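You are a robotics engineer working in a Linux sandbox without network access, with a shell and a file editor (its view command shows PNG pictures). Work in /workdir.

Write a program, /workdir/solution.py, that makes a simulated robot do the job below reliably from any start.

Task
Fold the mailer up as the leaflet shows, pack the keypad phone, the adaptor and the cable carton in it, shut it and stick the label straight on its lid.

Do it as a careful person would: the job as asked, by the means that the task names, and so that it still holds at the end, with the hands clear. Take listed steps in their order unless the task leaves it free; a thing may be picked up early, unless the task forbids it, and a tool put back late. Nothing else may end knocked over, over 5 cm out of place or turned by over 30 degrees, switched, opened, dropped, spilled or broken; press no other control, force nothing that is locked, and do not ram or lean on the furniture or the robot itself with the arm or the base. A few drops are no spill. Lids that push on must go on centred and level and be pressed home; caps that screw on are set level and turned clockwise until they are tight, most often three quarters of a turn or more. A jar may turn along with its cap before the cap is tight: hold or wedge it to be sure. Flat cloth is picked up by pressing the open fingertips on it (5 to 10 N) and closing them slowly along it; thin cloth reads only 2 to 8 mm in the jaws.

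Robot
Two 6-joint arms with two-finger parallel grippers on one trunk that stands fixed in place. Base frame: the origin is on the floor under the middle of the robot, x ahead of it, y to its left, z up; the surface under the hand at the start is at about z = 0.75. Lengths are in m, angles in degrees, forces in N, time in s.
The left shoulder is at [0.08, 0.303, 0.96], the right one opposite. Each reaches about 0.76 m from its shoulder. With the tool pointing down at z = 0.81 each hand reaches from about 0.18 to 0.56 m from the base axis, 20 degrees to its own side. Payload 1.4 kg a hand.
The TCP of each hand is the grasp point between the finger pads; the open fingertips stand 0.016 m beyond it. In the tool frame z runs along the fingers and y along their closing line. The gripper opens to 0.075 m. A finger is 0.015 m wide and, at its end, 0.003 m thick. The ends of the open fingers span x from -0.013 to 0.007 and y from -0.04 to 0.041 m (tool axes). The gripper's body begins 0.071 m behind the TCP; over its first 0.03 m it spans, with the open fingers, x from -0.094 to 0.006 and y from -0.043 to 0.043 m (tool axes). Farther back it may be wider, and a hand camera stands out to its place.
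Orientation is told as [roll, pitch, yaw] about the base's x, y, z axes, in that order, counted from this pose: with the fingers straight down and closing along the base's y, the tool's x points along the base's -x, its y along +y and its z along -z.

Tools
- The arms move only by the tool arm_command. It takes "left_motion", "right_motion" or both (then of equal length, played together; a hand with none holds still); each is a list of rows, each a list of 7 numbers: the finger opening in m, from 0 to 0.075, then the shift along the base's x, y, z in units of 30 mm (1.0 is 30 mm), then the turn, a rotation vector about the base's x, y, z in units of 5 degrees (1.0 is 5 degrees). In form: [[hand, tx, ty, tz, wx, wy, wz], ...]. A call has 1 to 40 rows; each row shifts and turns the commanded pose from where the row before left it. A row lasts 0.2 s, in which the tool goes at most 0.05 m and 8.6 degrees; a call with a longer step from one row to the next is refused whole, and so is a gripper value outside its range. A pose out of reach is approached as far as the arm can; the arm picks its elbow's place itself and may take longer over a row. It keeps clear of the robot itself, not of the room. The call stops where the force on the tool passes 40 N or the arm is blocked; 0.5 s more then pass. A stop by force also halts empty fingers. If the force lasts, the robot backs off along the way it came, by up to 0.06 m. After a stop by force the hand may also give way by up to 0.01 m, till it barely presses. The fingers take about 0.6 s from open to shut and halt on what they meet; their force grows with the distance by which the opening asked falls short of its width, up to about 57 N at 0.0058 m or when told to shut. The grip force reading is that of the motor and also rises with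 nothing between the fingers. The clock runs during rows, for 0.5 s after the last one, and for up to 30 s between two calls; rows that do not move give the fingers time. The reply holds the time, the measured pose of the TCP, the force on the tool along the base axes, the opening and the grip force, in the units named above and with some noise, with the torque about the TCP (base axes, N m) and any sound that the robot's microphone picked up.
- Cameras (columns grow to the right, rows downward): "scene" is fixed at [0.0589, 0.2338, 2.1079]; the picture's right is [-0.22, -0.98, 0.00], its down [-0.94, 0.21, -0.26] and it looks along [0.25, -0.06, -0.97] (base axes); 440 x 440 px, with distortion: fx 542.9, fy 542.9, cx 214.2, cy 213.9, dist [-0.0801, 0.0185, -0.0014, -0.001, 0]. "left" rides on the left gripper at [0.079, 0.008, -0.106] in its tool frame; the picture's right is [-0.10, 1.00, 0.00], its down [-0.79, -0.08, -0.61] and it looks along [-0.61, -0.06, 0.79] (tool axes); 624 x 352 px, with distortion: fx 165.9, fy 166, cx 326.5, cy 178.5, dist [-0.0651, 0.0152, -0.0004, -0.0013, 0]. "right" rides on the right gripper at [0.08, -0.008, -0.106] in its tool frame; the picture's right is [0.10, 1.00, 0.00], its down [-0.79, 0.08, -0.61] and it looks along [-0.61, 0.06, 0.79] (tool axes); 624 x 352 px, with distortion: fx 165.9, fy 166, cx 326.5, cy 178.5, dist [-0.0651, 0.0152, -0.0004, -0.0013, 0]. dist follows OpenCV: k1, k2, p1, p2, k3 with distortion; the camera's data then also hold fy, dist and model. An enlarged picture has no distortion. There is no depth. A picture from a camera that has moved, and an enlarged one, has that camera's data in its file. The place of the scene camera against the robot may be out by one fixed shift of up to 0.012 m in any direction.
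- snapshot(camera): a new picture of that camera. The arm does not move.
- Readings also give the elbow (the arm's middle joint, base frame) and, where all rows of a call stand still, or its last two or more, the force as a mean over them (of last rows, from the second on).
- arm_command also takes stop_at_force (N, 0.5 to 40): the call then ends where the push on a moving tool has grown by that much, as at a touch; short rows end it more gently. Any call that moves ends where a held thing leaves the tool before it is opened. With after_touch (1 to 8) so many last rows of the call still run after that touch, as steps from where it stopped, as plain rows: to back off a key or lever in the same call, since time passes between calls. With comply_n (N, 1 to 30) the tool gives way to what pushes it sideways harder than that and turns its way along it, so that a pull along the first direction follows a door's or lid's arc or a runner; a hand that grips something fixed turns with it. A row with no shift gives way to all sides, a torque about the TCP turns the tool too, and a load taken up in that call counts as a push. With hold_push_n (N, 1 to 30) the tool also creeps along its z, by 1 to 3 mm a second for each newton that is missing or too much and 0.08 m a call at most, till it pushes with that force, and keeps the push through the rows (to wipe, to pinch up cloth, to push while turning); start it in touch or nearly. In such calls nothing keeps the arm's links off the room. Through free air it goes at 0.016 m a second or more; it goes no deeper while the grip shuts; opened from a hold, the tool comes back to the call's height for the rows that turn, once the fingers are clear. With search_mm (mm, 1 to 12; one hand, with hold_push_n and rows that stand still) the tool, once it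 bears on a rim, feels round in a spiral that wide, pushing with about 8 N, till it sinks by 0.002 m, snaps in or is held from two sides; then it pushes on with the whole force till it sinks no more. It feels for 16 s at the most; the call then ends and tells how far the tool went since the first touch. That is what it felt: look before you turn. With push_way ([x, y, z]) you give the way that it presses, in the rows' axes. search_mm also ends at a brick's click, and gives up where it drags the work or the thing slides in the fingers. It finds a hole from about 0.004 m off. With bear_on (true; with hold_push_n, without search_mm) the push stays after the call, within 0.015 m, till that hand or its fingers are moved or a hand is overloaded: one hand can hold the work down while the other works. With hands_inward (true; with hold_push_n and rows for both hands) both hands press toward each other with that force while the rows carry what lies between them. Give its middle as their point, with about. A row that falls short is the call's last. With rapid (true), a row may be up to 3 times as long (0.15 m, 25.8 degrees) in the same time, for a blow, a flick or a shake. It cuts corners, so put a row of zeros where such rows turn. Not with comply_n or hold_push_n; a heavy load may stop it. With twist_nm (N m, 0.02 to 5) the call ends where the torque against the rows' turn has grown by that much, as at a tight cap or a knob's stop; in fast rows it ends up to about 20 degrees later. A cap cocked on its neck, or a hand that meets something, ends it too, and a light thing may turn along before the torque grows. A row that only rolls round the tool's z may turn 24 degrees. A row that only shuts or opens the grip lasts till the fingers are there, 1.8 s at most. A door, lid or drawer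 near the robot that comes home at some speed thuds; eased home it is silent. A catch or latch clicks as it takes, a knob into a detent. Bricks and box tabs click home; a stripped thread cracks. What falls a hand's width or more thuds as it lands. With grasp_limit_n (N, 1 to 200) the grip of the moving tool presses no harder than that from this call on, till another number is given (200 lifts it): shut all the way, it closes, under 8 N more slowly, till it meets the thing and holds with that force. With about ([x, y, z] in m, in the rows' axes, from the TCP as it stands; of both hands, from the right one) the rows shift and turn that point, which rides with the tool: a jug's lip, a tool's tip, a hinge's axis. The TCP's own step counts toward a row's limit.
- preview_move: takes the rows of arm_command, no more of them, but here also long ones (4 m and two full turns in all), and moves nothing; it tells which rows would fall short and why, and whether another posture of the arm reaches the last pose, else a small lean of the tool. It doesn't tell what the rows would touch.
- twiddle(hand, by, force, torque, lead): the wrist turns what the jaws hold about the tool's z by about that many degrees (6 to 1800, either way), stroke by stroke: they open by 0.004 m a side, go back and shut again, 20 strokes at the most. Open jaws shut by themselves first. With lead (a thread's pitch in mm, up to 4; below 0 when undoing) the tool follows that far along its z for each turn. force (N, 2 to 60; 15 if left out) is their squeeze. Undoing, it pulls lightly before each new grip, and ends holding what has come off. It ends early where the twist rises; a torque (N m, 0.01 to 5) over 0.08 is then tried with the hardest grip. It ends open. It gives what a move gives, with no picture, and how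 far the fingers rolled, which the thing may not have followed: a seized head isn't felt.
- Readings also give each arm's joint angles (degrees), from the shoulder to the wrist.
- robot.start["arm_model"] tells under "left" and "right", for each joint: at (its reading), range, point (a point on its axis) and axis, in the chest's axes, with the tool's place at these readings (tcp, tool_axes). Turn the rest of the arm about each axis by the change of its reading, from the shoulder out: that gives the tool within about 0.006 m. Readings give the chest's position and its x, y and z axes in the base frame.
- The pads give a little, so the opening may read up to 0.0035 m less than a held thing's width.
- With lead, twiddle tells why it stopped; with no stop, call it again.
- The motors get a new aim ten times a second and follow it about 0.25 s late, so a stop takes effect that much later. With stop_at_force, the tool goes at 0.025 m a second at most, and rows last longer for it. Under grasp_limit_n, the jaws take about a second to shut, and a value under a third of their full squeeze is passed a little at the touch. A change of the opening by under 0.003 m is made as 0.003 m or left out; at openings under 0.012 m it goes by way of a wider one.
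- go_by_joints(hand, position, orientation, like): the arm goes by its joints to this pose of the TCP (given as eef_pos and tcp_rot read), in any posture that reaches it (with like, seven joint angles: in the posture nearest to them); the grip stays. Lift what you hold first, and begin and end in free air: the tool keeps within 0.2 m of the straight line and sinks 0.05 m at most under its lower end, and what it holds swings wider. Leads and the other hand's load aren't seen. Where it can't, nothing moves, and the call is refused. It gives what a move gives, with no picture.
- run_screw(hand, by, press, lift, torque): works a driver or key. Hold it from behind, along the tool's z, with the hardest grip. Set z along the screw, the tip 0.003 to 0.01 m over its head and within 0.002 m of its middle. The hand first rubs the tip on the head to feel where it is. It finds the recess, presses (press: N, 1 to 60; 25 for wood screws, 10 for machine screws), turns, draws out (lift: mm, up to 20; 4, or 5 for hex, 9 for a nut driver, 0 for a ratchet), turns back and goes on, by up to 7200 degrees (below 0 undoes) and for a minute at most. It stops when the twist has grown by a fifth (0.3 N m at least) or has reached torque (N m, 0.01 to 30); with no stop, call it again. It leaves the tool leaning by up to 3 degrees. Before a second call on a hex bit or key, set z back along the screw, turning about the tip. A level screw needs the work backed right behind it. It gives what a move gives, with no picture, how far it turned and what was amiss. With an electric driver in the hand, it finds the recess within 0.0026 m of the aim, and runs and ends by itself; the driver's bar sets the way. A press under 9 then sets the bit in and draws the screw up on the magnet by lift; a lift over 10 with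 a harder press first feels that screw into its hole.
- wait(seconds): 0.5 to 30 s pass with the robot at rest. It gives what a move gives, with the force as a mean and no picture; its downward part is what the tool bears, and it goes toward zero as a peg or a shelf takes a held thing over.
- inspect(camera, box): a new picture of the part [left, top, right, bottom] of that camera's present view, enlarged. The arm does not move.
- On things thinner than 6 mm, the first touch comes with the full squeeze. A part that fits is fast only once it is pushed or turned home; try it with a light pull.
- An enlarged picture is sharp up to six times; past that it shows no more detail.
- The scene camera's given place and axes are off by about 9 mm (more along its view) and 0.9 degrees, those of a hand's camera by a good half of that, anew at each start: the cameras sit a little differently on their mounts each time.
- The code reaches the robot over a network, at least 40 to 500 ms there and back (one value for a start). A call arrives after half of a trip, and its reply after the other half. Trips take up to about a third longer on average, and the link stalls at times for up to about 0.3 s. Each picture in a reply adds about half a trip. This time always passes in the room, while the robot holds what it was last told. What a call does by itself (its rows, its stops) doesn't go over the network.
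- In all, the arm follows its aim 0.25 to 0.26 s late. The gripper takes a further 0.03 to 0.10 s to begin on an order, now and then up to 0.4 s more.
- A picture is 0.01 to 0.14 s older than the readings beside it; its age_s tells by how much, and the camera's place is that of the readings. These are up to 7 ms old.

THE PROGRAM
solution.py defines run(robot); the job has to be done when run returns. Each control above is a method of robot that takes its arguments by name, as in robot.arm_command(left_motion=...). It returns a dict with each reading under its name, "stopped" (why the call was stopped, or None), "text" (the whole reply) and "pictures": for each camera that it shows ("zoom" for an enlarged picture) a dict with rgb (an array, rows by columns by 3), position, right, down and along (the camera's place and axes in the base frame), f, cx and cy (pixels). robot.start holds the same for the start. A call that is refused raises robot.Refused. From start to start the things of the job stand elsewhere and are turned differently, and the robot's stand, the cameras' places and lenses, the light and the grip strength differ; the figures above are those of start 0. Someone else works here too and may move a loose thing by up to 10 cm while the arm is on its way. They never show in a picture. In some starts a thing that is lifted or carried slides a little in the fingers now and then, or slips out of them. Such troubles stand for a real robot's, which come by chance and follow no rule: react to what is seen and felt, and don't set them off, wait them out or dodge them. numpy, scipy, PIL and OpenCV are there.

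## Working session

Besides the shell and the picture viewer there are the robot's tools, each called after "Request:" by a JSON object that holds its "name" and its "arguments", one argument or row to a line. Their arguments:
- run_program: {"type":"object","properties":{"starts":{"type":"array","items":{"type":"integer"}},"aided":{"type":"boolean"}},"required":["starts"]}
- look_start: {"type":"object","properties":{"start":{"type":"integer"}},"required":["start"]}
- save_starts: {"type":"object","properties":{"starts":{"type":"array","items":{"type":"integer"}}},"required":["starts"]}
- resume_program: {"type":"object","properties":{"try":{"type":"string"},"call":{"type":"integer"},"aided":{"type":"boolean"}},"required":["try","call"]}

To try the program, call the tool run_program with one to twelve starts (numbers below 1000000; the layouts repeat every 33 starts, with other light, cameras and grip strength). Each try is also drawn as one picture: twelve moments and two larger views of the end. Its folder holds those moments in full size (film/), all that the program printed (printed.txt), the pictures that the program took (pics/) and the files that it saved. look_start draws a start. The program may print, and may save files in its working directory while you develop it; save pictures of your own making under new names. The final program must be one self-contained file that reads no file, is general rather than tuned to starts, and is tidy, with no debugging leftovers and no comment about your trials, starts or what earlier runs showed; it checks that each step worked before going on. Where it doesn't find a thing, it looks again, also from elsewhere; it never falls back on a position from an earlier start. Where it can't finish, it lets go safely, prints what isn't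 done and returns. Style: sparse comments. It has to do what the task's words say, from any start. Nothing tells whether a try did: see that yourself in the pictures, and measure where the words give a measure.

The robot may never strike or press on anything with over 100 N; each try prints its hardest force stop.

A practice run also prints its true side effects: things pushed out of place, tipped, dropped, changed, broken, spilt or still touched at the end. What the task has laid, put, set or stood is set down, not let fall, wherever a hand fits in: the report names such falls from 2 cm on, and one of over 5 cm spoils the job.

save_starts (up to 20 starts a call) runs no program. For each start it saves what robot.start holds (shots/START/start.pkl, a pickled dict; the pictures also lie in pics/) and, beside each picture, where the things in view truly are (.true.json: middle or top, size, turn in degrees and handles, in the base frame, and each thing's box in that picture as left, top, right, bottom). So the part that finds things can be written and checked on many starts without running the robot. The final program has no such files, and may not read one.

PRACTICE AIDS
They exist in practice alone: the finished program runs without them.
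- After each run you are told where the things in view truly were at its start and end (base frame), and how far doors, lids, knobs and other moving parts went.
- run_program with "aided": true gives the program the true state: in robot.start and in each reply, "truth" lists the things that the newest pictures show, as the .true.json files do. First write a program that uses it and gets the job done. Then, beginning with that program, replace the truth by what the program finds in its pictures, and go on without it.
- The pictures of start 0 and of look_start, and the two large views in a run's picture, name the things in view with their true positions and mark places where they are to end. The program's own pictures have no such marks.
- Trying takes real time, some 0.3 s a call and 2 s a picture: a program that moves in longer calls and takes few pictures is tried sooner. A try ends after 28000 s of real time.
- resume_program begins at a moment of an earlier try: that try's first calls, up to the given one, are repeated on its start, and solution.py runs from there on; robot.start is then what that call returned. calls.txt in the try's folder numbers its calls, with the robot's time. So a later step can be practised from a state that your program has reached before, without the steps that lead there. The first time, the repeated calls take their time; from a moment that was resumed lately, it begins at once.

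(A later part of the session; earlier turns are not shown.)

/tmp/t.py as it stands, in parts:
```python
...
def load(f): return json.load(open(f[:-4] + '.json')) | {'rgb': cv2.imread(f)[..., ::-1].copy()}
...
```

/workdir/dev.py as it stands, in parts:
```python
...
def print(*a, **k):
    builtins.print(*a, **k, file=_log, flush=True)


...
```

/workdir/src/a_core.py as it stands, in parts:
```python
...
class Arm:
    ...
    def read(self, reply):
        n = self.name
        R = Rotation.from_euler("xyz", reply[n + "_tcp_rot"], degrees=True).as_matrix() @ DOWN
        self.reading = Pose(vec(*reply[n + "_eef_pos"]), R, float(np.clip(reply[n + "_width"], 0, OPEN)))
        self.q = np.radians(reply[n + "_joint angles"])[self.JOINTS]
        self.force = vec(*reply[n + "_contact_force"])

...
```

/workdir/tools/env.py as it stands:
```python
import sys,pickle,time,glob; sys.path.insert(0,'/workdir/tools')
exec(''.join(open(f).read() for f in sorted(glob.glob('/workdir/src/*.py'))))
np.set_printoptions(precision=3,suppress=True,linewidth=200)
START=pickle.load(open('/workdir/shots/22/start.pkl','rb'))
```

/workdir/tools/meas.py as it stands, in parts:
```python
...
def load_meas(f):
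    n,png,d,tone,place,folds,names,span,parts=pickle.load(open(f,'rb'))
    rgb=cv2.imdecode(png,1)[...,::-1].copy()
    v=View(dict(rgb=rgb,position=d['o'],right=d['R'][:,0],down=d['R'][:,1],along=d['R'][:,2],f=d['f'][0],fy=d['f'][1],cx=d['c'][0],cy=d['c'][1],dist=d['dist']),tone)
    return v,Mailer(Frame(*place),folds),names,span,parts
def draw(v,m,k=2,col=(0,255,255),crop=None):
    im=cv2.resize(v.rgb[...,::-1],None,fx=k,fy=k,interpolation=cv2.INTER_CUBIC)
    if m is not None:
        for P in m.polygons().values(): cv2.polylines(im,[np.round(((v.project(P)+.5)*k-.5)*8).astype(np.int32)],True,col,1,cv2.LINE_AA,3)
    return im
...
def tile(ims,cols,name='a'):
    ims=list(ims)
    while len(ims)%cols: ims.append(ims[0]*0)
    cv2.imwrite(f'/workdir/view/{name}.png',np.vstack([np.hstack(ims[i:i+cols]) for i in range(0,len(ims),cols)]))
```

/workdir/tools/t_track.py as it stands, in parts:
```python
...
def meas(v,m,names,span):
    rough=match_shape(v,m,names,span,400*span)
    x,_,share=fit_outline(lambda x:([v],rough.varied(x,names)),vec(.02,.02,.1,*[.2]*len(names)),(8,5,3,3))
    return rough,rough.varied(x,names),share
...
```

View /workdir/runs/094_start2/film.png

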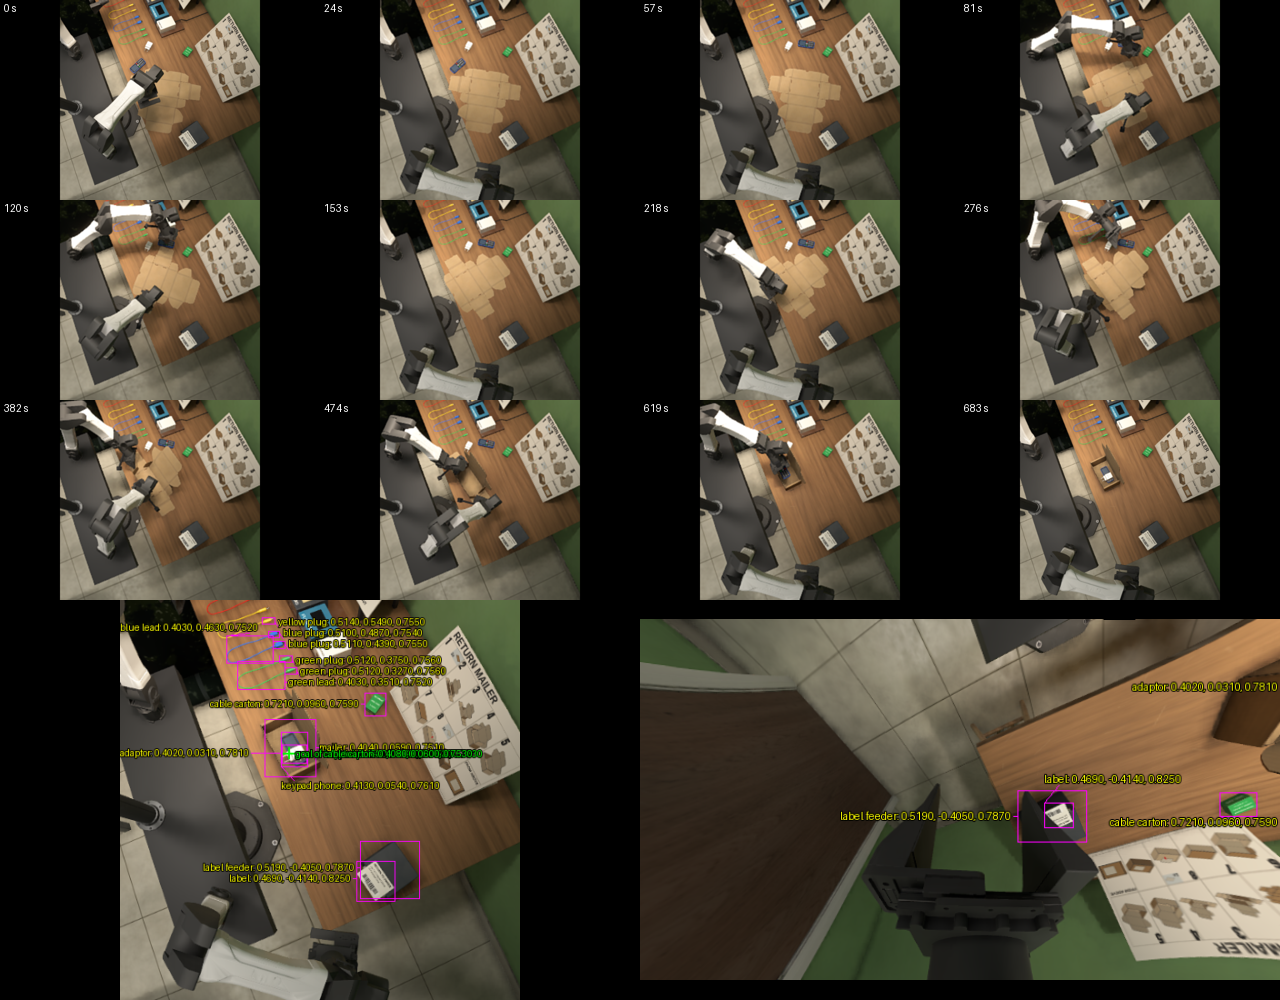

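```bash
cd /workdir; grep -n "####" runs/094_start4/log.txt | cut -c1-160; awk '/#### place_blank call/,/#### fold_left_ears call/' runs/094_start4/log.txt | grep -v "~park" | cut -c1-150 | sed -n 1,150p
```

```text
12:#### survey call 21 t=32 real 94
13:21 #### m[-2 3 1] -1 
98:#### make_room call 85 t=163 real 381
99:85 #### m[-2 3 1] -1 
140:#### place_blank call 164 t=308 real 762
141:164 #### m[3 -9 2] -1 
289:#### fold_ends call 290 t=584 real 1500
290:290 #### m[4 -9 2] -1 
341:#### fold_left_ears call 332 t=668 real 1773
342:332 #### m[5 -9 1] -2 bw=62 fw=82 lbe=82 lfe=101 rbe=-7
533:#### FAIL fold_right_ears Traceback (most recent call last):
#### place_blank call 164 t=308 real 762
164 #### m[3 -9 2] -1 
== ckpt place_blank call 164
165 pry_front+8 L[-79 59 39] F[0 3 1] w75 m[3 -9 2] -1 
166 follow+5 L[-79 61 7] F[0 -1 -1] w75 m[3 -9 2] -1 
167 follow+5 L[-80 62 8] F[-1 2 0] w75 m[3 -9 2] -1 
168 follow+5 L[-80 60 9] F[0 0 0] w75 m[3 -9 2] -1 
169 pry_front+10 L[-82 57 0] F[2 0 22] w74 m[3 -9 2] -1 
170 pry_front+12 L[-85 59 -1] F[3 -2 24] w71 m[3 -9 2] -1 
171 pry_front+12 L[-84 58 -1] F[-1 0 24] w69 g4 m[3 -9 2] -1 
172 pry_front+12 L[-84 58 -1] F[-2 -1 24] w67 g8 m[3 -9 1] -1 
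173 pry_front+12 L[-84 58 -1] F[-1 -1 23] w64 g10 m[3 -9 2] -1 
174 pry_front+16 L[-78 59 11] F[-3 1 14] w61 m[3 -9 2] -1 
175 pry_front+21 L[-79 61 75] F[1 -2 -1] w74 m[3 -8 2] -1 
   .pry_front False
   .measure 0.47 (0.360 0.033 21) err [ 3 -8  2] -1 t0 {'back': 0.0, 'lid': 0.0} [-0.0, -0.0, 0.0]
   track [360.  33.] 20.9 {} True
176 seen m[3 -8 2] -1 
177 pry_front+8 L[-79 60 39] F[1 0 1] w74 m[3 -8 2] -1 
178 follow+5 L[-80 60 8] F[0 0 1] w74 m[3 -8 2] -1 
179 pry_front+10 L[-82 61 -2] F[0 -1 24] w74 m[3 -9 1] -1 
180 pry_front+12 L[-82 61 -2] F[0 -1 26] w74 m[3 -9 1] -1 
181 pry_front+12 L[-82 62 -2] F[-4 0 25] w72 g16 m[3 -9 1] -1 
182 pry_front+16 L[-77 62 11] F[-2 0 15] w68 m[3 -8 1] -1 fw=4
183 pry_front+21 L[-80 61 75] F[2 -2 0] w75 m[3 -8 2] -1 fw=4
   .pry_front False
   .measure 0.46 (0.360 0.033 21) err [ 3 -8  2] -1 t0 {'back': 0.0, 'lid': 0.0} [-0.0, -0.0, 4.2]
   track [360.  33.] 20.9 {} True
184 seen m[3 -8 2] -1 fw=4
185 scoop_fro+3 R[-97 -72 71] F[-1 -6 3] w72 m[3 -8 2] -1 fw=4
186 hold+2 L[88 70 74] F[0 0 0] w0 m[3 -8 2] -1 fw=4
187 hold+3 L[85 74 2] F[1 0 14] w0 m[3 -8 2] -1 fw=4
188 hold+5 L[79 76 -5] F[1 1 26] w0 m[3 -8 2] -1 fw=4
189 follow+5 R[-99 -60 31] F[1 1 0] w72 m[3 -8 2] -1 fw=4
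190 scoop_fro+8 R[-100 -61 23] F[-3 0 4] w72 m[3 -8 2] -1 fw=4
191 scoop_fro+8 R[-99 -61 23] F[-10 -1 13] w72 m[3 -9 2] -1 fw=4
192 scoop_fro+11 R[-98 -61 23] F[-2 0 -3] w72 m[3 -9 2] -1 fw=4
193 scoop_fro+8 R[-83 -59 23] F[-4 -1 1] w72 m[3 -9 2] -1 fw=2
194 follow+5 R[-86 -58 35] F[-1 1 -1] w60 m[4 -9 5] -1 t3 bw=3 fw=7
195 follow+5 R[-88 -60 21] F[-4 0 0] w29 m[5 -11 6] 0 t4 bw=4 fw=10
196 follow+5 R[-87 -59 22] F[-5 0 -3] w29 g2 m[5 -11 6] 0 t5 bw=5 fw=10
197 follow+5 R[-87 -60 22] F[-6 -1 -1] w29 m[5 -11 6] 0 t5 bw=5 fw=10
198 follow+5 R[-86 -61 22] F[-6 0 0] w29 g2 m[6 -11 6] 0 t5 bw=5 fw=10
199 scoop_fro+13 R[-76 -62 31] F[-8 -1 4] w6 g6 m[7 -13 1] 1 fw=44
   .scoop_front True
200 follow+5 R[-70 -60 54] F[-1 1 -1] w3 g51 m[6 -11 10] 0 t9 bw=9 fw=49 low=2
201 follow+5 R[-63 -60 75] F[-1 -1 -3] w3 g51 m[8 -11 19] 0 t19 bw=19 fw=42 low=2
202 follow+5 R[-50 -60 97] F[-2 -2 -2] w3 g51 m[14 -11 30] 0 t31 bw=31 fw=36 low=3
203 follow+5 R[-30 -59 119] F[-3 -1 -3] w3 g51 m[21 -11 40] 0 t45 bw=44 fw=29 low=4
204 follow+5 R[-10 -59 133] F[-5 -3 -4] w3 g52 m[29 -11 46] 0 t55 bw=54 fw=26 low=3
205 follow+5 R[-6 -59 135] F[-3 -1 0] w3 g51 m[30 -11 47] 0 t57 bw=57 fw=23 low=3
206 follow+5 R[-3 -58 137] F[-7 -4 0] w3 g51 m[32 -11 48] 0 t59 bw=58 fw=21 low=3
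207 follow+5 R[-3 -59 137] F[-6 -2 2] w3 g51 m[32 -11 48] 0 t59 bw=58 fw=21 low=3
208 crack_bac+5 R[-61 -59 81] F[0 0 2] w3 g51 m[10 -11 22] 0 t23 bw=23 fw=39 low=3 row=2
209 let_go+3 L[107 126 90] F[0 -1 -2] w0 m[12 -10 23] 0 t23 fw=38 row=2
210 crack_bac+7 R[-32 -57 45] F[-1 0 4] w3 g51 m[15 -8 3] -1 t1 bw=3 fw=104
211 crack_bac+8 R[-67 -56 36] F[-1 0 5] w3 g51 m[14 -8 3] -1 t1 bw=3 fw=52
   .measure 0.44 (0.372 0.039 21) err [ 1 -9  3] -1 t1 {'back': 0.2, 'lid': 0.0} [3.0, 0.4, 51.7]
   track [372.  39.] 21.5 {'back': 0} True
212 seen m[1 -9 3] -1 t1 bw=3 fw=52
213 tilt_back+10 L[172 135 98] F[1 0 2] w50 m[1 -9 3] -1 t1 fw=52 l=-4
214 tilt_back+11 L[185 88 22] F[0 3 1] w44 m[5 -26 2] -5 bw=3 fw=52 llwg=6 l=-4
215 tilt_back+13 R[-60 -54 52] F[0 0 -1] w70 m[1 -27 3] -6 t1 bw=10 fw=50 l=-2
216 tilt_back+15 R[-75 -57 138] F[0 -1 -2] w70 m[1 -27 4] -6 t3 bw=11 fw=50 l=-2
217 hold+2 R[-30 -60 117] F[-3 -1 0] w0 m[1 -27 4] -6 t3 bw=11 fw=50 l=-2
218 hold+3 R[-32 -61 5] F[-2 -1 14] w0 m[1 -27 1] -6 bw=11 fw=50 l=-2
219 hold+5 R[-33 -63 4] F[-4 -1 20] w0 m[1 -27 1] -6 bw=11 fw=50 l=-2
220 tilt_back+17 L[161 72 60] F[4 2 -3] w44 m[3 -28 1] -7 bw=24 fw=50 llwg=8
221 follow+5 L[133 71 93] F[3 2 -2] w44 m[3 -28 1] -7 bw=35 fw=50 llwg=28 l=3
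222 follow+5 L[96 66 115] F[3 0 -4] w44 m[4 -29 1] -8 bw=48 fw=50 llwg=53 l=4
223 follow+5 L[54 63 131] F[2 -1 -2] w44 m[4 -29 1] -8 bw=12 fw=50
224 follow+5 L[19 68 126] F[2 0 -3] w44 m[4 -29 1] -8 bw=12 fw=50
225 follow+5 L[-14 69 115] F[5 -1 -2] w44 m[4 -29 1] -8 bw=12 fw=50
226 tilt_back+20 L[129 140 96] F[-1 -1 -1] w44 m[4 -29 1] -8 bw=12 fw=50 llwg=31
227 let_go+3 R[-27 -60 118] F[0 0 -3] w0 m[6 -29 11] -8 t10 bw=13 fw=50 llwg=31
   .measure 0.16 (0.385 0.023 13) err [ 1 -9 11] -0 t10 {'back': 42.2, 'lid': 0.0} [13.2, 4.5, 50.1]
   .measure 0.28 (0.384 0.022 14) err [ 2 -9 11] -1 t10 {'back': 0.4, 'lid': 0.0} [13.2, 4.5, 50.1]
   track [384.  22.] 13.8 {'back': 0} True
229 seen m[2 -9 11] -1 t10 bw=13 fw=50 llwg=31
   .measure 0.26 (0.384 0.022 14) err [ 2 -8 11] -1 t10 {'back': 0.2, 'lid': 0.0, 'front': 63.8} [13.2, 4.5, 50.1]
   track [384.  22.] 14.1 {'back': 0, 'front': 64} True
231 seen m[2 -8 11] -1 t10 
232 scoop_fro+3 R[-98 -61 70] F[-1 -2 0] w69 m[2 -8 11] -1 t10 bw=13 fw=50
233 hold+2 L[90 69 74] F[-2 0 -1] w0 m[2 -8 11] -1 t10 bw=13 fw=50 llwg=31
234 hold+3 L[85 72 1] F[1 1 18] w0 m[2 -7 14] -1 t13 bw=13 fw=50 llwg=31 low=2
235 hold+5 L[81 74 -5] F[0 1 25] w0 m[2 -7 14] -1 t13 bw=13 fw=50 llwg=31 low=2
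236 follow+5 R[-98 -58 33] F[1 -1 0] w69 m[2 -7 11] -1 t10 bw=10 fw=47 llwg=31 low=2
237 follow+5 R[-98 -59 32] F[1 1 1] w69 m[2 -7 11] -1 t10 bw=10 fw=46 llwg=31 low=2
238 scoop_fro+8 R[-98 -60 25] F[-1 -1 0] w69 m[1 -7 10] -1 t9 bw=9 fw=46 llwg=31 low=2
239 scoop_fro+8 R[-87 -59 25] F[-1 0 1] w69 m[2 -7 12] -1 t11 bw=11 fw=46 llwg=31 low=2
240 scoop_fro+8 R[-76 -59 25] F[-2 -1 1] w69 m[2 -7 12] -1 t12 bw=12 fw=46 llwg=31 low=2
241 follow+5 R[-74 -56 47] F[1 0 -1] w60 m[2 -7 12] -1 t12 bw=12 fw=46 llwg=31 low=2
242 follow+5 R[-74 -53 31] F[-2 0 0] w28 m[2 -7 11] -1 t10 bw=10 fw=45 llwg=31 low=2
243 follow+5 R[-74 -54 31] F[0 1 -1] w28 m[2 -7 11] -1 t10 bw=10 fw=44 llwg=31 low=2
244 scoop_fro+13 R[-71 -53 34] F[0 0 1] w2 g42 m[0 -7 8] -2 t7 bw=7 fw=46 llwg=31 low=2
   .scoop_front True
245 follow+5 R[-65 -53 58] F[1 0 -3] w2 g42 m[2 -6 19] -2 t19 bw=19 fw=37 llwg=31 low=3
246 follow+5 R[-55 -52 80] F[4 2 -6] w2 g43 m[7 -6 30] -2 t32 bw=32 fw=29 llwg=31 low=4
247 follow+5 R[-42 -54 97] F[4 3 -8] w2 g42 m[12 -7 39] -2 t42 bw=42 fw=24 llwg=31 low=2
248 follow+5 R[-27 -54 111] F[2 2 -8] w2 g42 m[18 -7 45] -2 t49 bw=48 fw=24 lbe=2 llwg=31 low=2
249 follow+5 R[-8 -55 123] F[-1 2 -8] w2 g42 m[26 -8 51] -1 t58 bw=57 fw=22 lbe=2 llwg=31 low=2
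250 follow+5 R[1 -56 128] F[-1 2 -9] w2 g42 m[30 -8 53] -1 t63 bw=62 fw=16 lbe=2 llwg=31 low=2
251 follow+5 R[5 -56 132] F[3 3 -9] w2 g41 m[33 -9 56] -1 t66 bw=64 fw=12 lbe=2 llwg=31 l=2
252 follow+5 R[6 -56 132] F[1 3 -8] w2 g42 m[33 -9 56] -0 t66 bw=64 fw=12 lbe=2 llwg=31 l=2
253 crack_bac+5 R[-53 -54 82] F[4 1 -2] w2 g42 m[8 -8 31] -2 t33 bw=33 fw=28 lbe=2 llwg=31 low=3
254 let_go+3 L[100 128 88] F[0 0 -2] w0 m[7 -7 31] -2 t32 fw=29 llwg=31
255 crack_bac+7 R[-41 -52 41] F[-5 -1 2] w2 g42 m[7 -2 9] -0 t8 bw=28 fw=99 llwg=31
256 crack_bac+8 R[-72 -53 33] F[1 0 2] w2 g42 m[-1 -8 7] -2 t5 fw=48 llwg=31
   .measure 0.36 (0.381 0.021 14) err [ 2 -8  7] -2 t5 {'back': 25.4, 'lid': 0.0} [27.5, 0.2, 48.4]
   track [381.  21.] 13.8 {'back': 25} True
257 seen m[2 -8 7] -2 t5 fw=48 llwg=31
258 tilt_back+10 L[161 134 123] F[-1 1 0] w50 m[2 -8 7] -2 t5 bw=27 fw=48 llwg=31
259 tilt_back+11 L[161 80 52] F[0 1 0] w45 m[1 -8 7] -2 t5 bw=27 fw=49 llwg=31
260 tilt_back+13 R[-60 -54 52] F[0 0 -2] w70 m[1 -8 1] -2 bw=27 fw=48 llwg=31
261 tilt_back+15 R[-76 -56 137] F[1 0 -1] w70 m[2 -8 11] -2 t10 bw=27 fw=48 llwg=31
262 hold+2 R[-30 -60 117] F[-2 -1 0] w0 m[2 -8 11] -2 t10 bw=27 fw=48 llwg=31
263 hold+3 R[-32 -61 5] F[-2 -1 13] w0 m[2 -9 1] -2 bw=26 fw=48 llwg=31
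264 hold+5 R[-34 -62 4] F[-6 -3 24] w0 m[2 -9 1] -2 bw=26 fw=48 llwg=31
265 tilt_back+17 L[154 65 66] F[2 -1 -1] w45 m[2 -9 1] -2 bw=27 fw=48 llwg=31
266 follow+5 L[127 67 96] F[3 0 -2] w46 m[2 -9 1] -2 bw=43 fw=48 llwg=31 l=2
267 follow+5 L[97 69 114] F[4 2 -2] w46 m[2 -8 1] -2 bw=58 fw=48 llwg=31 l=4
268 follow+5 L[62 70 123] F[2 0 -3] w46 m[2 -8 1] -2 bw=74 fw=48 llwg=31 l=5
269 follow+5 L[26 68 128] F[4 0 0] w46 m[2 -8 1] -2 bw=91 fw=48 llwg=31 l=5
270 follow+5 L[-11 66 120] F[3 0 -2] w46 m[2 -8 1] -2 bw=109 fw=48 llwg=31 l=5
271 tilt_back+20 L[128 141 95] F[0 0 -1] w45 m[2 -8 1] -2 bw=48 fw=48 llwg=29
272 let_go+3 R[-28 -59 118] F[0 0 -2] w0 m[3 -8 1] -1 fw=48 llwg=29
   .measure 0.38 (0.380 0.022 14) err [ 4 -9  1] -1 t0 {'back': 47.8, 'lid': 0.0} [48.0, 0.8, 47.5]
   track [380.  22.] 13.8 {'back': 48} True
273 seen m[4 -9 1] -1 fw=48 llwg=29
274 raise_bac+3 L[154 156 76] F[-3 -1 1] w0 m[4 -8 1] -2 bw=46 fw=48 llwg=27
275 hold+2 R[-1 -175 114] F[0 1 0] w0 m[4 -8 1] -2 llwg=27
276 hold+3 R[-1 -176 3] F[-1 -1 15] w0 m[4 -8 2] -2 llwg=27
277 hold+5 R[-2 -175 2] F[-2 -1 25] w0 m[4 -8 2] -2 llwg=27
278 raise_bac+5 L[135 76 95] F[2 0 -1] w0 m[4 -8 4] -2 t2 bw=52 llwg=30 row=2
279 follow+5 L[90 74 115] F[3 0 -3] w0 m[4 -8 4] -2 t1 bw=77 llwg=30
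280 follow+5 L[52 62 126] F[2 1 -1] w0 m[4 -8 6] -2 t3 bw=95 llwg=30 l=3 row=3
281 follow+5 L[11 44 114] F[3 -1 -2] w0 m[4 -8 2] -2 bw=113 llwg=30 l=4
282 follow+5 L[-15 28 91] F[0 0 0] w0 m[4 -8 2] -2 bw=130 llwg=30 l=4
283 follow+5 L[-12 28 66] F[1 1 4] w0 m[4 -8 2] -2 bw=137 fw=47 llwg=30 l=8 rbe=-2
284 follow+5 L[-6 25 52] F[3 0 7] w0 m[4 -8 1] -2 bw=141 fw=47 llwg=30 l=10 rbe=-7
285 follow+5 L[-8 30 41] F[5 -1 12] w0 m[4 -8 1] -2 bw=145 fw=47 lbe=-16 llwg=30 l=10 rbe=-16
286 raise_bac+10 L[82 70 116] F[0 -1 0] w0 m[4 -8 2] -2 bw=82 lbe=-7 llwg=30 l=2 rbe=-7
287 let_go+3 L[80 160 136] F[-1 -2 0] w0 m[4 -8 2] -2 lbe=-7 llwg=30 rbe=-7
288 let_go+3 R[ 0 -174 122] F[-2 1 -2] w0 m[4 -8 2] -2 lbe=-7 llwg=30 rbe=-7
   .measure 0.32 (0.381 0.023 13) err [ 4 -9  2] -1 t0 {'back': 81.2, 'lid': 0.0, 'front': 48.0} [82.0, 1.5, 47.4]
   track [381.  23.] 13.5 {'back': 81, 'front': 48} True
290 seen m[4 -9 2] -1 
#### fold_ends call 290 t=584 real 1500
290 #### m[4 -9 2] -1 
== ckpt fold_ends call 290
```

```bash
cd /workdir; for s in 2 3 4 5 6 7 8 10 13 22 26; do echo -n "$s: "; grep -B1 "crack_bac+5" runs/094_start$s/log.txt | grep follow | sed 's/.*follow+5//' | cut -c1-90 | tr '\n' '|'; echo; done; awk '/#### fold_left_ears call/,/#### FAIL/' runs/094_start4/log.txt | grep -v "~park\|seen m\|   track" | cut -c1-140 | sed -n 1,75p
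```

```text
2:  R[5 -57 130] F[1 2 -10] w2 g53 m[34 -11 53] 1 t66 bw=65 fw=12 low=2|
3:  R[6 -57 130] F[2 3 -10] w2 g47 m[34 0 53] 2 t65 bw=64 fw=13 lbe=2 low=2|
4:  R[-3 -59 137] F[-6 -2 2] w3 g51 m[32 -11 48] 0 t59 bw=58 fw=21 low=3| R[6 -56 132] F[1 3 -8] w2 g42 m[33 -9 56] -0 t66 bw=64 fw=12 lbe=2 llwg=31 l=2|
5:  R[7 -57 130] F[2 4 -8] w2 g56 m[43 -3 51] 2 t64 bw=64 fw=13| R[8 -57 132] F[-1 2 -10] w2 g57 m[42 1 55] 1 t66 bw=65 fw=11 lbe=2 llwg=2 l=2|
6:  R[7 -54 132] F[0 3 -9] w3 g20 m[34 -3 53] 2 t64 bw=63 fw=14 lbe=2 low=2|
7:  R[7 -57 132] F[2 3 -8] w2 g54 m[45 2 51] 2 t63 bw=63 fw=14|
8:  R[8 -57 129] F[1 2 -9] w2 g59 m[31 -5 53] 2 t64 bw=63 fw=13|
10:  R[5 -56 130] F[1 2 -9] w2 g55 m[32 -6 53] 2 t65 bw=64 fw=13 low=2|
13:  R[7 -56 130] F[3 4 -8] w2 g52 m[32 -6 55] 1 t65 bw=62 fw=12 l=3|
22:  R[6 -58 130] F[1 3 -11] w2 g56 m[39 -8 53] 1 t65 bw=64 fw=12|
26:  R[8 -55 128] F[2 2 -12] w2 g48 m[35 -2 51] 1 t64 bw=64 fw=14|
#### fold_left_ears call 332 t=668 real 1773
332 #### m[5 -9 1] -2 bw=62 fw=82 lbe=82 lfe=101 rbe=-7
== ckpt fold_left_ears call 332
333 stand_bac+3 L[134 162 135] F[-3 0 1] w0 m[5 -9 1] -2 bw=62 fw=82 lbe=82 lfe=101 llwg=30 rbe=-7
334 stand_bac+4 L[51 73 122] F[3 1 -1] w0 m[5 -9 2] -2 t1 bw=93 fw=83 lbe=82 lfe=101 llwg=30 l=4 rbe=-7
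335 stand_bac+5 L[97 165 115] F[-3 -3 1] w0 m[5 -9 1] -2 bw=80 fw=82 lbe=82 lfe=101 llwg=30 rbe=-7
   .measure 0.26 (0.407 0.058 8) err [ 4 -9  1] -2 t0 {'back': 81.6, 'lid': 0.0} [80.0, 4.1, 82.2]
337 stand_fro+1 R[-57 -40 36] F[-4 -5 17] w2 g51 m[4 -9 1] -2 bw=80 fw=86 lbe=82 lfe=101 llwg=30 rbe=-7
338 straddle_+1 L[-9 118 101] F[2 8 1] w35 m[5 -10 2] -2 bw=93 fw=86 lbe=82 lfe=101 llwg=81 l=8
339 follow+5 L[6 100 72] F[-1 3 0] w36 m[10 -16 1] -4 bw=89 fw=86 lbe=82 lfe=101 llwg=109
340 follow+5 L[1 93 72] F[1 2 0] w36 m[10 -16 1] -4 bw=90 fw=86 lbe=82 lfe=101 llwg=115 l=3
341 follow+5 L[7 88 19] F[0 -1 2] w36 m[10 -16 1] -4 bw=78 fw=86 lbe=82 lfe=101 llwg=60
342 follow+5 L[9 92 20] F[0 1 0] w36 m[10 -16 1] -4 bw=78 fw=86 lbe=82 lfe=101 llwg=59
343 follow+5 L[11 93 21] F[-1 0 -1] w36 m[10 -16 1] -4 bw=78 fw=86 lbe=82 lfe=101 llwg=59
344 clamp_ear+7 L[13 91 22] F[0 0 0] w3 g8 m[11 -15 1] -4 bw=74 fw=86 lbe=82 lfe=85 llwg=70
   .measure 0.25 (0.412 0.052 6) err [ 7 -8  1] -2 t0 {'back': 75.1, 'lid': 0.0} [74.3, 2.6, 86.3]
346 clamp_ear+13 L[10 87 20] F[0 0 6] w3 g8 m[11 -15 1] -4 bw=74 fw=87 lbe=82 lfe=86 llwg=70
   .measure 0.25 (0.413 0.053 6) err [ 7 -8  1] -2 t0 {'back': 75.1, 'lid': 0.0} [74.3, 2.6, 86.6]
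348 clamp_ear+13 L[11 86 19] F[1 -1 8] w3 g8 m[11 -15 1] -4 bw=74 fw=87 lbe=82 lfe=87 llwg=71
   .measure 0.27 (0.413 0.053 6) err [ 6 -8  1] -2 t0 {'back': 75.1, 'lid': 0.0} [74.3, 2.6, 87.1]
350 clamp_ear+13 L[11 85 18] F[0 -1 10] w3 g8 m[11 -15 1] -4 bw=74 fw=88 lbe=82 lfe=88 llwg=72
   .measure 0.26 (0.413 0.053 6) err [ 7 -9  1] -2 t0 {'back': 75.1, 'lid': 0.0} [74.3, 2.6, 87.5]
352 clamp_ear+13 L[11 84 17] F[-1 0 12] w3 g9 m[11 -15 1] -4 bw=74 fw=88 lbe=82 lfe=89 llwg=72
   .measure 0.26 (0.413 0.053 6) err [ 6 -8  1] -2 t0 {'back': 75.1, 'lid': 0.0} [74.3, 2.6, 87.6]
354 clamp_ear+15 L[11 85 17] F[-1 1 13] w2 g51 m[11 -15 1] -4 bw=74 fw=88 lbe=82 lfe=88 llwg=72
355 clamp_ear+18 L[8 86 14] F[-1 1 20] w2 g51 m[11 -15 2] -4 bw=74 fw=88 lbe=82 lfe=88 llwg=72
356 release+2 L[13 87 19] F[-1 0 8] w2 g51 m[11 -15 2] -4 bw=74 fw=88 lbe=82 lfe=88 llwg=71
357 release+3 L[10 88 17] F[-1 1 0] w26 m[11 -15 1] -4 bw=74 fw=87 lbe=82 lfe=88 llwg=60
358 let_go+3 L[-51 91 99] F[1 0 -1] w26 m[10 -15 1] -4 bw=74 fw=87 lbe=82 lfe=88 llwg=60 rbe=-6
   .measure 0.29 (0.413 0.054 6) err [ 5 -9  1] -1 t0 {'back': 75.1, 'lid': 0.0} [74.2, 0.9, 86.7]
361 stand_fro+1 R[-56 -39 36] F[0 -1 14] w2 g51 m[5 -9 1] -1 bw=74 fw=86 lfe=88 rbe=-6
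362 straddle_+1 L[-20 91 98] F[-2 1 1] w36 m[5 -9 1] -1 bw=74 fw=86 lbe=82 lfe=88 llwg=60
363 follow+5 L[-1 89 70] F[-2 1 0] w36 m[5 -9 1] -1 bw=74 fw=86 lbe=82 lfe=88 llwg=60
364 follow+5 L[1 92 71] F[1 0 -1] w36 m[5 -9 1] -1 bw=74 fw=86 lbe=82 lfe=88 llwg=60
365 follow+5 L[10 93 21] F[0 0 2] w36 m[5 -9 1] -1 bw=74 fw=86 lbe=82 lfe=88 llwg=60
366 clamp_ear+7 L[10 93 21] F[-1 1 1] w33 g8 m[5 -9 1] -1 bw=74 fw=86 lbe=82 lfe=88 llwg=61
   .measure 0.25 (0.413 0.053 6) err [ 5 -9  1] -1 t0 {'back': 75.1, 'lid': 0.0} [74.1, 0.9, 86.2]
368 clamp_ear+13 L[8 94 18] F[1 0 5] w33 g7 m[5 -9 1] -1 bw=74 fw=86 lbe=82 lfe=88 llwg=59
   .measure 0.25 (0.413 0.053 6) err [ 5 -9  1] -1 t0 {'back': 76.1, 'lid': 0.0} [73.6, 0.9, 86.2]
370 clamp_ear+13 L[10 94 16] F[0 1 6] w33 g6 m[5 -8 1] -1 bw=73 fw=86 lbe=82 lfe=88 llwg=57
   .measure 0.24 (0.413 0.054 6) err [ 5 -8  1] -1 t0 {'back': 77.1, 'lid': 0.0} [73.2, 0.9, 86.2]
372 clamp_ear+13 L[10 93 15] F[0 1 7] w33 g6 m[5 -8 1] -1 bw=73 fw=86 lbe=82 lfe=88 llwg=57
   .measure 0.23 (0.413 0.054 6) err [ 6 -8  1] -1 t0 {'back': 77.5, 'lid': 0.0} [72.9, 0.9, 86.2]
374 clamp_ear+13 L[11 93 13] F[1 2 7] w33 g7 m[5 -8 1] -1 bw=72 fw=86 lbe=82 lfe=88 llwg=57
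   .measure 0.23 (0.413 0.053 6) err [ 5 -8  1] -1 t0 {'back': 78.5, 'lid': 0.0} [72.4, 0.9, 86.1]
376 clamp_ear+15 L[11 96 13] F[1 0 8] w32 g46 m[5 -8 1] -1 bw=73 fw=86 lbe=82 lfe=88 llwg=56
377 clamp_ear+18 L[11 98 9] F[2 -1 13] w32 g46 m[5 -8 1] -1 bw=72 fw=86 lbe=82 lfe=88 llwg=56
378 release+2 L[14 98 14] F[-1 1 2] w32 g46 m[5 -8 1] -1 bw=72 fw=86 lbe=82 lfe=88 llwg=56
379 release+3 L[14 98 14] F[-1 1 2] w32 g46 m[5 -8 1] -1 bw=72 fw=86 lbe=82 lfe=88 llwg=56
  [380] STOP stopped in row 6 (left hand): the held thing left the tool; the commanded pose is now the measured one [0.4, 1.0, -0.4] [-0.7, 
381 recover+7 R[-56 -35 35] F[-2 0 18] w2 g51 m[4 -1 1] 0 bw=77 fw=86 lbe=82 lfe=88 llwg=60 rbe=-6
382 move+23 L[-49 92 98] F[-1 2 1] w26 m[4 -1 1] 0 bw=77 fw=86 lbe=82 lfe=88 llwg=60 rbe=-6
382 let_go+3 L[-49 92 98] F[-1 2 1] w26 m[4 -1 1] 0 bw=77 fw=86 lbe=82 lfe=88 llwg=60 rbe=-6
   .measure 0.29 (0.412 0.062 7) err [ 4 -9  1] -1 t0 {'back': 75.5, 'lid': 0.0} [76.9, -2.8, 86.0]
385 stand_fro+1 R[-56 -40 35] F[-3 -5 16] w2 g51 m[4 -9 1] -1 bw=77 fw=87 lfe=88 l=-3 rbe=-6
386 straddle_+1 L[-19 91 100] F[-2 2 1] w36 m[5 -10 1] -1 bw=77 fw=87 lbe=82 lfe=88 llwg=60
387 follow+5 L[0 91 71] F[-2 1 1] w36 m[5 -10 1] -1 bw=77 fw=87 lbe=82 lfe=88 llwg=60 l=-3
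388 follow+5 L[12 92 21] F[0 0 1] w36 m[5 -10 1] -1 bw=75 fw=87 lbe=82 lfe=88 llwg=60
389 clamp_ear+7 L[12 93 21] F[0 -1 2] w34 g5 m[5 -10 1] -1 bw=75 fw=87 lbe=82 lfe=88 llwg=61
   .measure 0.27 (0.411 0.062 7) err [ 6 -9  1] -1 t0 {'back': 73.3, 'lid': 0.0} [74.6, -2.8, 87.0]
391 clamp_ear+13 L[9 93 18] F[0 0 6] w34 g4 m[5 -9 1] -1 bw=75 fw=87 lbe=82 lfe=88 llwg=58
   .measure 0.27 (0.411 0.061 7) err [ 6 -8  1] -1 t0 {'back': 74.9, 'lid': 0.0} [74.6, -2.8, 87.0]
393 clamp_ear+13 L[10 93 16] F[0 1 6] w34 g4 m[5 -9 1] -1 bw=73 fw=87 lbe=82 lfe=88 llwg=58
   .measure 0.26 (0.411 0.062 7) err [ 6 -9  1] -1 t0 {'back': 75.5, 'lid': 0.0} [73.4, -2.8, 87.0]
395 clamp_ear+13 L[9 93 13] F[0 2 6] w33 g4 m[5 -9 1] -1 bw=74 fw=87 lbe=82 lfe=88 llwg=56
   .measure 0.24 (0.412 0.062 7) err [ 5 -9  1] -1 t0 {'back': 77.1, 'lid': 0.0} [73.5, -2.8, 87.0]
  [397] STOP stopped in row 3 (left hand): the held thing left the tool; the commanded pose is now the measured one [-0.8, 0.3, -0.1] [0.7, 
398 recover+7 R[-55 -39 35] F[0 0 18] w2 g51 m[7 -8 2] -1 bw=74 fw=86 lbe=83 lfe=91 llwg=56
399 move+23 L[2 90 5] F[0 1 6] w2 g26 m[7 -8 1] -1 bw=74 fw=87 lbe=83 lfe=91 llwg=56
399 clamp_ear+13 L[2 90 5] F[0 1 6] w2 g26 m[7 -8 1] -1 bw=74 fw=87 lbe=83 lfe=91 llwg=56
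   .measure 0.26 (0.411 0.063 7) err [ 6 -9  1] -1 t0 {'back': 72.3, 'lid': 0.0} [73.5, -2.8, 86.6]
401 clamp_ear+15 L[2 90 5] F[-1 1 6] w2 g27 m[7 -8 1] -1 bw=74 fw=87 lbe=83 lfe=91 llwg=56
402 clamp_ear+15 L[2 90 5] F[2 0 7] w2 g51 m[7 -8 1] -1 bw=74 fw=87 lbe=83 lfe=91 llwg=56
403 clamp_ear+15 L[2 90 5] F[2 0 7] w2 g52 m[7 -8 1] -1 bw=74 fw=87 lbe=83 lfe=91 llwg=56
404 clamp_ear+18 L[0 92 1] F[0 1 17] w2 g51 m[7 -8 1] -1 bw=74 fw=87 lbe=83 lfe=91 llwg=56
```

```bash
cd /workdir; for s in 3 5 7 8 10 22 26; do echo "== $s: $(grep '^####' runs/094_start$s/log.txt | awk '{printf "%s:%s ", substr($2,1,8), $4}')"; done; awk '/#### place_blank call/,/#### fold_ends call/' runs/094_start5/log.txt | grep -v "~park\|seen m\|   track" | cut -c1-130 | sed -n 1,75p
```

```text
== 3: survey:21 make_roo:21 place_bl:80 fold_end:149 fold_lef:187 fold_rig:241 fold_lef:275 fold_rig:309 pack_all:444 fold_fla:517 shut:538 stick_la:608 
== 5: survey:21 make_roo:46 place_bl:110 fold_end:223 fold_lef:262 fold_rig:315 fold_lef:356 fold_rig:388 pack_all:495 fold_fla:556 shut:576 stick_la:654 
== 7: survey:21 make_roo:21 place_bl:73 fold_end:144 fold_lef:184 fold_rig:235 fold_lef:271 fold_rig:302 pack_all:407 fold_fla:476 shut:495 stick_la:562 
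== 8: survey:21 make_roo:44 place_bl:106 fold_end:185 fold_lef:218 fold_rig:366 fold_lef:403 fold_rig:429 pack_all:540 fold_fla:610 shut:629 stick_la:702 
== 10: survey:21 make_roo:88 place_bl:148 fold_end:218 fold_lef:256 fold_rig:330 fold_lef:365 fold_rig:396 pack_all:476 fold_fla:617 shut:740 stick_la:810 
== 22: survey:21 make_roo:21 place_bl:74 fold_end:145 fold_lef:184 fold_rig:239 fold_lef:275 fold_rig:303 pack_all:410 fold_fla:478 shut:498 stick_la:571 
== 26: survey:21 make_roo:66 place_bl:127 fold_end:197 fold_lef:236 fold_rig:291 fold_lef:325 fold_rig:358 pack_all:453 fold_fla:528 shut:547 stick_la:617 
#### place_blank call 110 t=159 real 409
110 #### m[12 1 2] 0 
== ckpt place_blank call 110
111 pry_front+8 L[-82 59 42] F[-1 2 -1] w75 m[12 1 2] 0 
112 follow+5 L[-82 59 9] F[0 0 1] w75 m[12 1 2] 0 
113 follow+5 L[-81 59 9] F[-1 0 1] w75 m[12 1 2] 0 
114 pry_front+10 L[-83 60 1] F[1 0 23] w75 m[12 1 1] 0 
115 pry_front+12 L[-83 59 0] F[-2 -1 26] w73 g5 m[11 1 1] 0 
116 pry_front+12 L[-82 60 0] F[-5 0 25] w71 g12 m[11 1 1] 0 
117 pry_front+16 L[-78 60 14] F[-4 1 16] w70 g5 m[11 1 1] 0 fw=25
118 pry_front+16 L[-73 60 20] F[-3 -1 16] w68 m[11 1 1] 0 fw=7
119 pry_front+21 L[-80 60 77] F[1 0 0] w75 m[11 1 2] 0 fw=7
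   .pry_front True
   .measure 0.53 (0.363 0.070 3) err [11  1  2] 0 t0 {'back': -0.6, 'lid': 0.0} [-0.0, 0.0, 6.6]
121 scoop_fro+3 R[-91 -78 73] F[-2 -9 5] w72 m[11 1 2] 0 fw=7
122 hold+2 L[91 70 79] F[-1 0 1] w0 m[11 1 2] 0 fw=7
123 hold+3 L[84 73 4] F[-2 -1 13] w0 m[11 1 2] 0 fw=7
124 hold+5 L[81 73 1] F[-1 2 26] w0 m[11 1 2] 0 fw=7
  [125] >> right hand out of reach, approached as far as the arm can: row 2 (row 2: the arm would meet the robot's body; short by 
125 follow+5 R[-98 -62 53] F[0 -2 1] w72 m[11 1 2] 0 fw=7
126 scoop_fro+8 R[-96 -59 26] F[-1 0 3] w72 m[11 1 2] 0 fw=7
127 scoop_fro+8 R[-90 -57 25] F[-3 -3 3] w72 m[11 1 2] 0 fw=7
128 scoop_fro+8 R[-88 -57 24] F[-7 -3 9] w72 m[11 1 2] 0 fw=7
129 scoop_fro+11 R[-82 -58 26] F[-1 0 -2] w72 m[11 1 2] 0 fw=7
130 follow+5 R[-84 -56 37] F[-2 3 -3] w60 m[12 0 5] 1 t3 bw=3 fw=10
131 follow+5 R[-81 -59 25] F[-3 -2 0] w28 m[14 -1 8] 2 t6 bw=6 fw=14
132 follow+5 R[-77 -56 29] F[-3 0 -1] w28 m[14 -1 10] 2 t9 bw=8 fw=14
133 follow+5 R[-76 -55 30] F[-3 -1 -1] w28 m[14 -1 10] 2 t9 bw=9 fw=14
134 scoop_fro+13 R[-67 -53 37] F[-2 -1 0] w2 g57 m[13 -1 6] 1 t5 bw=5 fw=46
   .scoop_front True
135 follow+5 R[-64 -53 56] F[0 0 -2] w2 g57 m[15 0 16] 1 t15 bw=15 fw=40 low=2
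136 follow+5 R[-54 -53 78] F[5 7 -7] w2 g57 m[19 0 27] 1 t27 bw=27 fw=32 low=2
137 follow+5 R[-41 -54 98] F[5 4 -8] w2 g57 m[24 -2 36] 2 t39 bw=39 fw=26 low=2
138 follow+5 R[-25 -55 111] F[3 2 -8] w2 g57 m[30 -2 42] 1 t48 bw=48 fw=24 low=2
139 follow+5 R[-4 -56 123] F[1 2 -8] w2 g57 m[38 -1 48] 2 t59 bw=59 fw=20 low=2
140 follow+5 R[3 -56 127] F[0 1 -9] w2 g57 m[41 -2 50] 2 t62 bw=62 fw=15
141 follow+5 R[5 -57 128] F[1 1 -8] w2 g57 m[42 -2 50] 2 t63 bw=63 fw=15
142 follow+5 R[7 -57 130] F[2 4 -8] w2 g56 m[43 -3 51] 2 t64 bw=64 fw=13
143 crack_bac+5 R[-54 -55 81] F[3 0 0] w2 g56 m[19 -2 28] 2 t30 bw=30 fw=31 low=3
144 let_go+3 L[93 128 95] F[-1 -1 0] w0 m[19 -2 29] 1 t29 fw=31
145 crack_bac+7 R[-41 -55 40] F[-3 -2 2] w2 g57 m[15 -2 8] 1 t6 bw=8 fw=101
146 crack_bac+8 R[-71 -54 32] F[1 0 3] w2 g57 m[13 -3 5] 1 t2 fw=51
   .measure 0.45 (0.365 0.067 3) err [11  0  4] 1 t2 {'back': 0.6, 'lid': 0.0} [8.4, 0.5, 51.1]
148 tilt_back+10 L[173 133 101] F[1 0 0] w50 m[11 0 4] 1 t2 bw=5 fw=51 l=-4
149 tilt_back+11 L[177 79 27] F[2 1 0] w44 m[12 -10 3] -1 t2 bw=4 fw=51 llwg=-2 l=-3
150 tilt_back+13 R[-60 -53 50] F[-1 -1 -1] w70 m[12 -10 10] -2 t9 bw=10 fw=46 l=-2
151 tilt_back+15 R[-76 -59 133] F[-1 -1 -1] w70 m[12 -10 10] -2 t9 bw=10 fw=46 l=-2
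152 hold+2 R[-31 -64 112] F[0 0 1] w0 m[12 -10 10] -2 t9 bw=10 fw=46 l=-2
153 hold+3 R[-31 -59 5] F[0 1 10] w0 m[11 -10 1] -2 bw=2 fw=46 llwg=-2 l=-2
154 hold+5 R[-34 -60 2] F[-1 0 18] w0 m[11 -10 1] -2 bw=2 fw=46 llwg=-2 l=-2
155 tilt_back+17 L[155 63 67] F[2 0 -2] w44 m[11 -10 1] -2 bw=2 fw=46 llwg=-2 l=-2
156 follow+5 L[125 61 101] F[2 -1 0] w44 m[11 -10 1] -2 bw=2 fw=46 llwg=-2 l=-2
157 follow+5 L[94 65 120] F[2 0 0] w44 m[11 -10 1] -2 bw=2 fw=46 llwg=-2
158 follow+5 L[60 69 124] F[0 -1 0] w44 m[11 -10 1] -2 bw=2 fw=46
159 follow+5 L[23 69 124] F[2 1 0] w44 m[11 -10 1] -2 bw=2 fw=46
160 follow+5 L[-14 70 117] F[2 0 -1] w44 m[11 -10 1] -2 bw=2 fw=46
161 tilt_back+20 L[130 138 99] F[-1 0 0] w44 m[11 -10 1] -2 bw=2 fw=46 llwg=-2
162 let_go+3 R[-28 -59 116] F[0 -1 -1] w0 m[12 -9 8] -2 t7 fw=46
   .measure 0.40 (0.368 0.057 1) err [10  1  8] 0 t7 {'back': -1.0, 'lid': 0.0} [2.3, -2.2, 46.2]
   .measure 0.43 (0.368 0.056 1) err [10  2  8] 0 t7 {'back': -1.2, 'lid': 0.0, 'front': 55.4} [2.3, -2.2, 46.2]
166 scoop_fro+3 R[-99 -56 69] F[0 -3 0] w72 m[10 2 8] 0 t7 bw=9 fw=46
167 hold+2 L[89 69 76] F[-4 0 0] w0 m[10 2 8] 0 t7 bw=9 fw=46 l=-2
168 hold+3 L[86 71 4] F[-1 2 15] w0 m[10 2 10] 0 t9 bw=9 fw=46
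169 hold+5 L[83 72 0] F[-1 1 24] w0 m[10 2 10] 0 t9 bw=9 fw=46
170 follow+5 R[-100 -60 30] F[0 1 1] w72 m[10 2 10] 0 t9 bw=9 fw=46
171 follow+5 R[-100 -59 30] F[0 -2 1] w72 m[10 2 10] 0 t9 bw=9 fw=46
172 scoop_fro+8 R[-98 -60 25] F[-3 -1 4] w72 m[10 2 10] 0 t9 bw=9 fw=46
173 scoop_fro+8 R[-88 -57 26] F[-1 0 1] w72 m[10 2 10] 0 t9 bw=9 fw=46
174 scoop_fro+8 R[-76 -58 26] F[-1 -1 1] w72 m[10 2 10] 0 t9 bw=9 fw=46
175 follow+5 R[-73 -55 47] F[1 1 0] w60 m[10 2 10] 0 t9 bw=9 fw=46
176 follow+5 R[-75 -53 31] F[0 -2 0] w28 m[10 2 10] 0 t9 bw=9 fw=46
177 scoop_fro+13 R[-72 -52 32] F[-1 -1 1] w2 g57 m[9 2 6] 0 t5 bw=5 fw=48
   .scoop_front True
178 follow+5 R[-67 -52 55] F[1 1 -2] w2 g57 m[10 2 17] 0 t16 bw=16 fw=40 low=2
179 follow+5 R[-57 -52 77] F[2 2 -5] w2 g56 m[15 2 28] 0 t29 bw=29 fw=32 low=4
```

```bash
cd /workdir; ls runs/094_start5/meas_* | head -5; ls runs/094_start4/meas_* | head -6; cat tools/meas.py; grep -n "\.plan" runs/094_start{4,5,26}/log.txt | cut -c1-220
```

```text
runs/094_start5/meas_120.pkl
runs/094_start5/meas_147.pkl
runs/094_start5/meas_163.pkl
runs/094_start5/meas_165.pkl
runs/094_start5/meas_190.pkl
runs/094_start4/meas_176.pkl
runs/094_start4/meas_184.pkl
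runs/094_start4/meas_212.pkl
runs/094_start4/meas_228.pkl
runs/094_start4/meas_229.pkl
runs/094_start4/meas_231.pkl
exec(open('/workdir/tools/env.py').read())
def load_meas(f):
    n,png,d,tone,place,folds,names,span,parts=pickle.load(open(f,'rb'))
    rgb=cv2.imdecode(png,1)[...,::-1].copy()
    v=View(dict(rgb=rgb,position=d['o'],right=d['R'][:,0],down=d['R'][:,1],along=d['R'][:,2],f=d['f'][0],fy=d['f'][1],cx=d['c'][0],cy=d['c'][1],dist=d['dist']),tone)
    return v,Mailer(Frame(*place),folds),names,span,parts
def draw(v,m,k=2,col=(0,255,255),crop=None):
    im=cv2.resize(v.rgb[...,::-1],None,fx=k,fy=k,interpolation=cv2.INTER_CUBIC)
    if m is not None:
        for P in m.polygons().values(): cv2.polylines(im,[np.round(((v.project(P)+.5)*k-.5)*8).astype(np.int32)],True,col,1,cv2.LINE_AA,3)
    return im
def cut(im,v,c,r,k=2):
    x,y=(v.project(c)*k).astype(int); im=np.pad(im,((r,r),(r,r),(0,0))); return im[y:y+2*r,x:x+2*r]
def tile(ims,cols,name='a'):
    ims=list(ims)
    while len(ims)%cols: ims.append(ims[0]*0)
    cv2.imwrite(f'/workdir/view/{name}.png',np.vstack([np.hstack(ims[i:i+cols]) for i in range(0,len(ims),cols)]))
runs/094_start4/log.txt:15:   .plan 45.1 (0.365 0.030 20) (0.400 0.060 10) (0.395 0.050 10) (0.400 0.180 5) (0.400 0.060 5) (0.400 0.060 5) ['keypad phone', 'adaptor', 'cable carton'] edge 0.173
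runs/094_start5/log.txt:15:   .plan 44.3 (0.370 0.070 5) (0.405 0.090 10) (0.400 0.060 0) (0.410 0.180 0) (0.400 0.080 5) (0.400 0.080 5) ['cable carton'] edge 0.168
runs/094_start26/log.txt:15:   .plan 12.9 (0.370 0.050 0) (0.405 0.080 5) (0.405 0.080 5) (0.390 0.160 0) (0.400 0.060 5) (0.400 0.060 5) ['keypad phone', 'adaptor'] edge 0.178
```

```bash
cd /workdir; cat > /tmp/a.py <<'E'
exec(open('/workdir/tools/meas.py').read())
ims=[]
for f in ('runs/094_start5/meas_147.pkl','runs/094_start4/meas_212.pkl','runs/094_start4/meas_229.pkl'):
    v,m,_,_,_=load_meas(f); print(v.rgb.shape)
    im=draw(v,None,1); ims.append(cv2.resize(im,(560,560)))
tile(ims,3)
E
python3 /tmp/a.py; ls shots/5/pics; python3 - <<'E'
import json
for s in (1,4,5,26):
    t=json.load(open(f'/workdir/shots/{s}/pics/000_scene.true.json'))
    t=t if isinstance(t,list) else t.get('things',t)
    print(s,[ (x['name'],x.get('centre'),x.get('size'),x.get('yaw'),x.get('tilt')) for x in t if 'leaf' in x['name'] or 'stand' in x['name']])
E
```

```text
(440, 440, 3)
(440, 440, 3)
(440, 440, 3)
000_left.json
000_left.png
000_left.true.json
000_right.json
000_right.png
000_right.true.json
000_scene.json
000_scene.png
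000_scene.true.json
1 []
4 []
5 []
26 []
```

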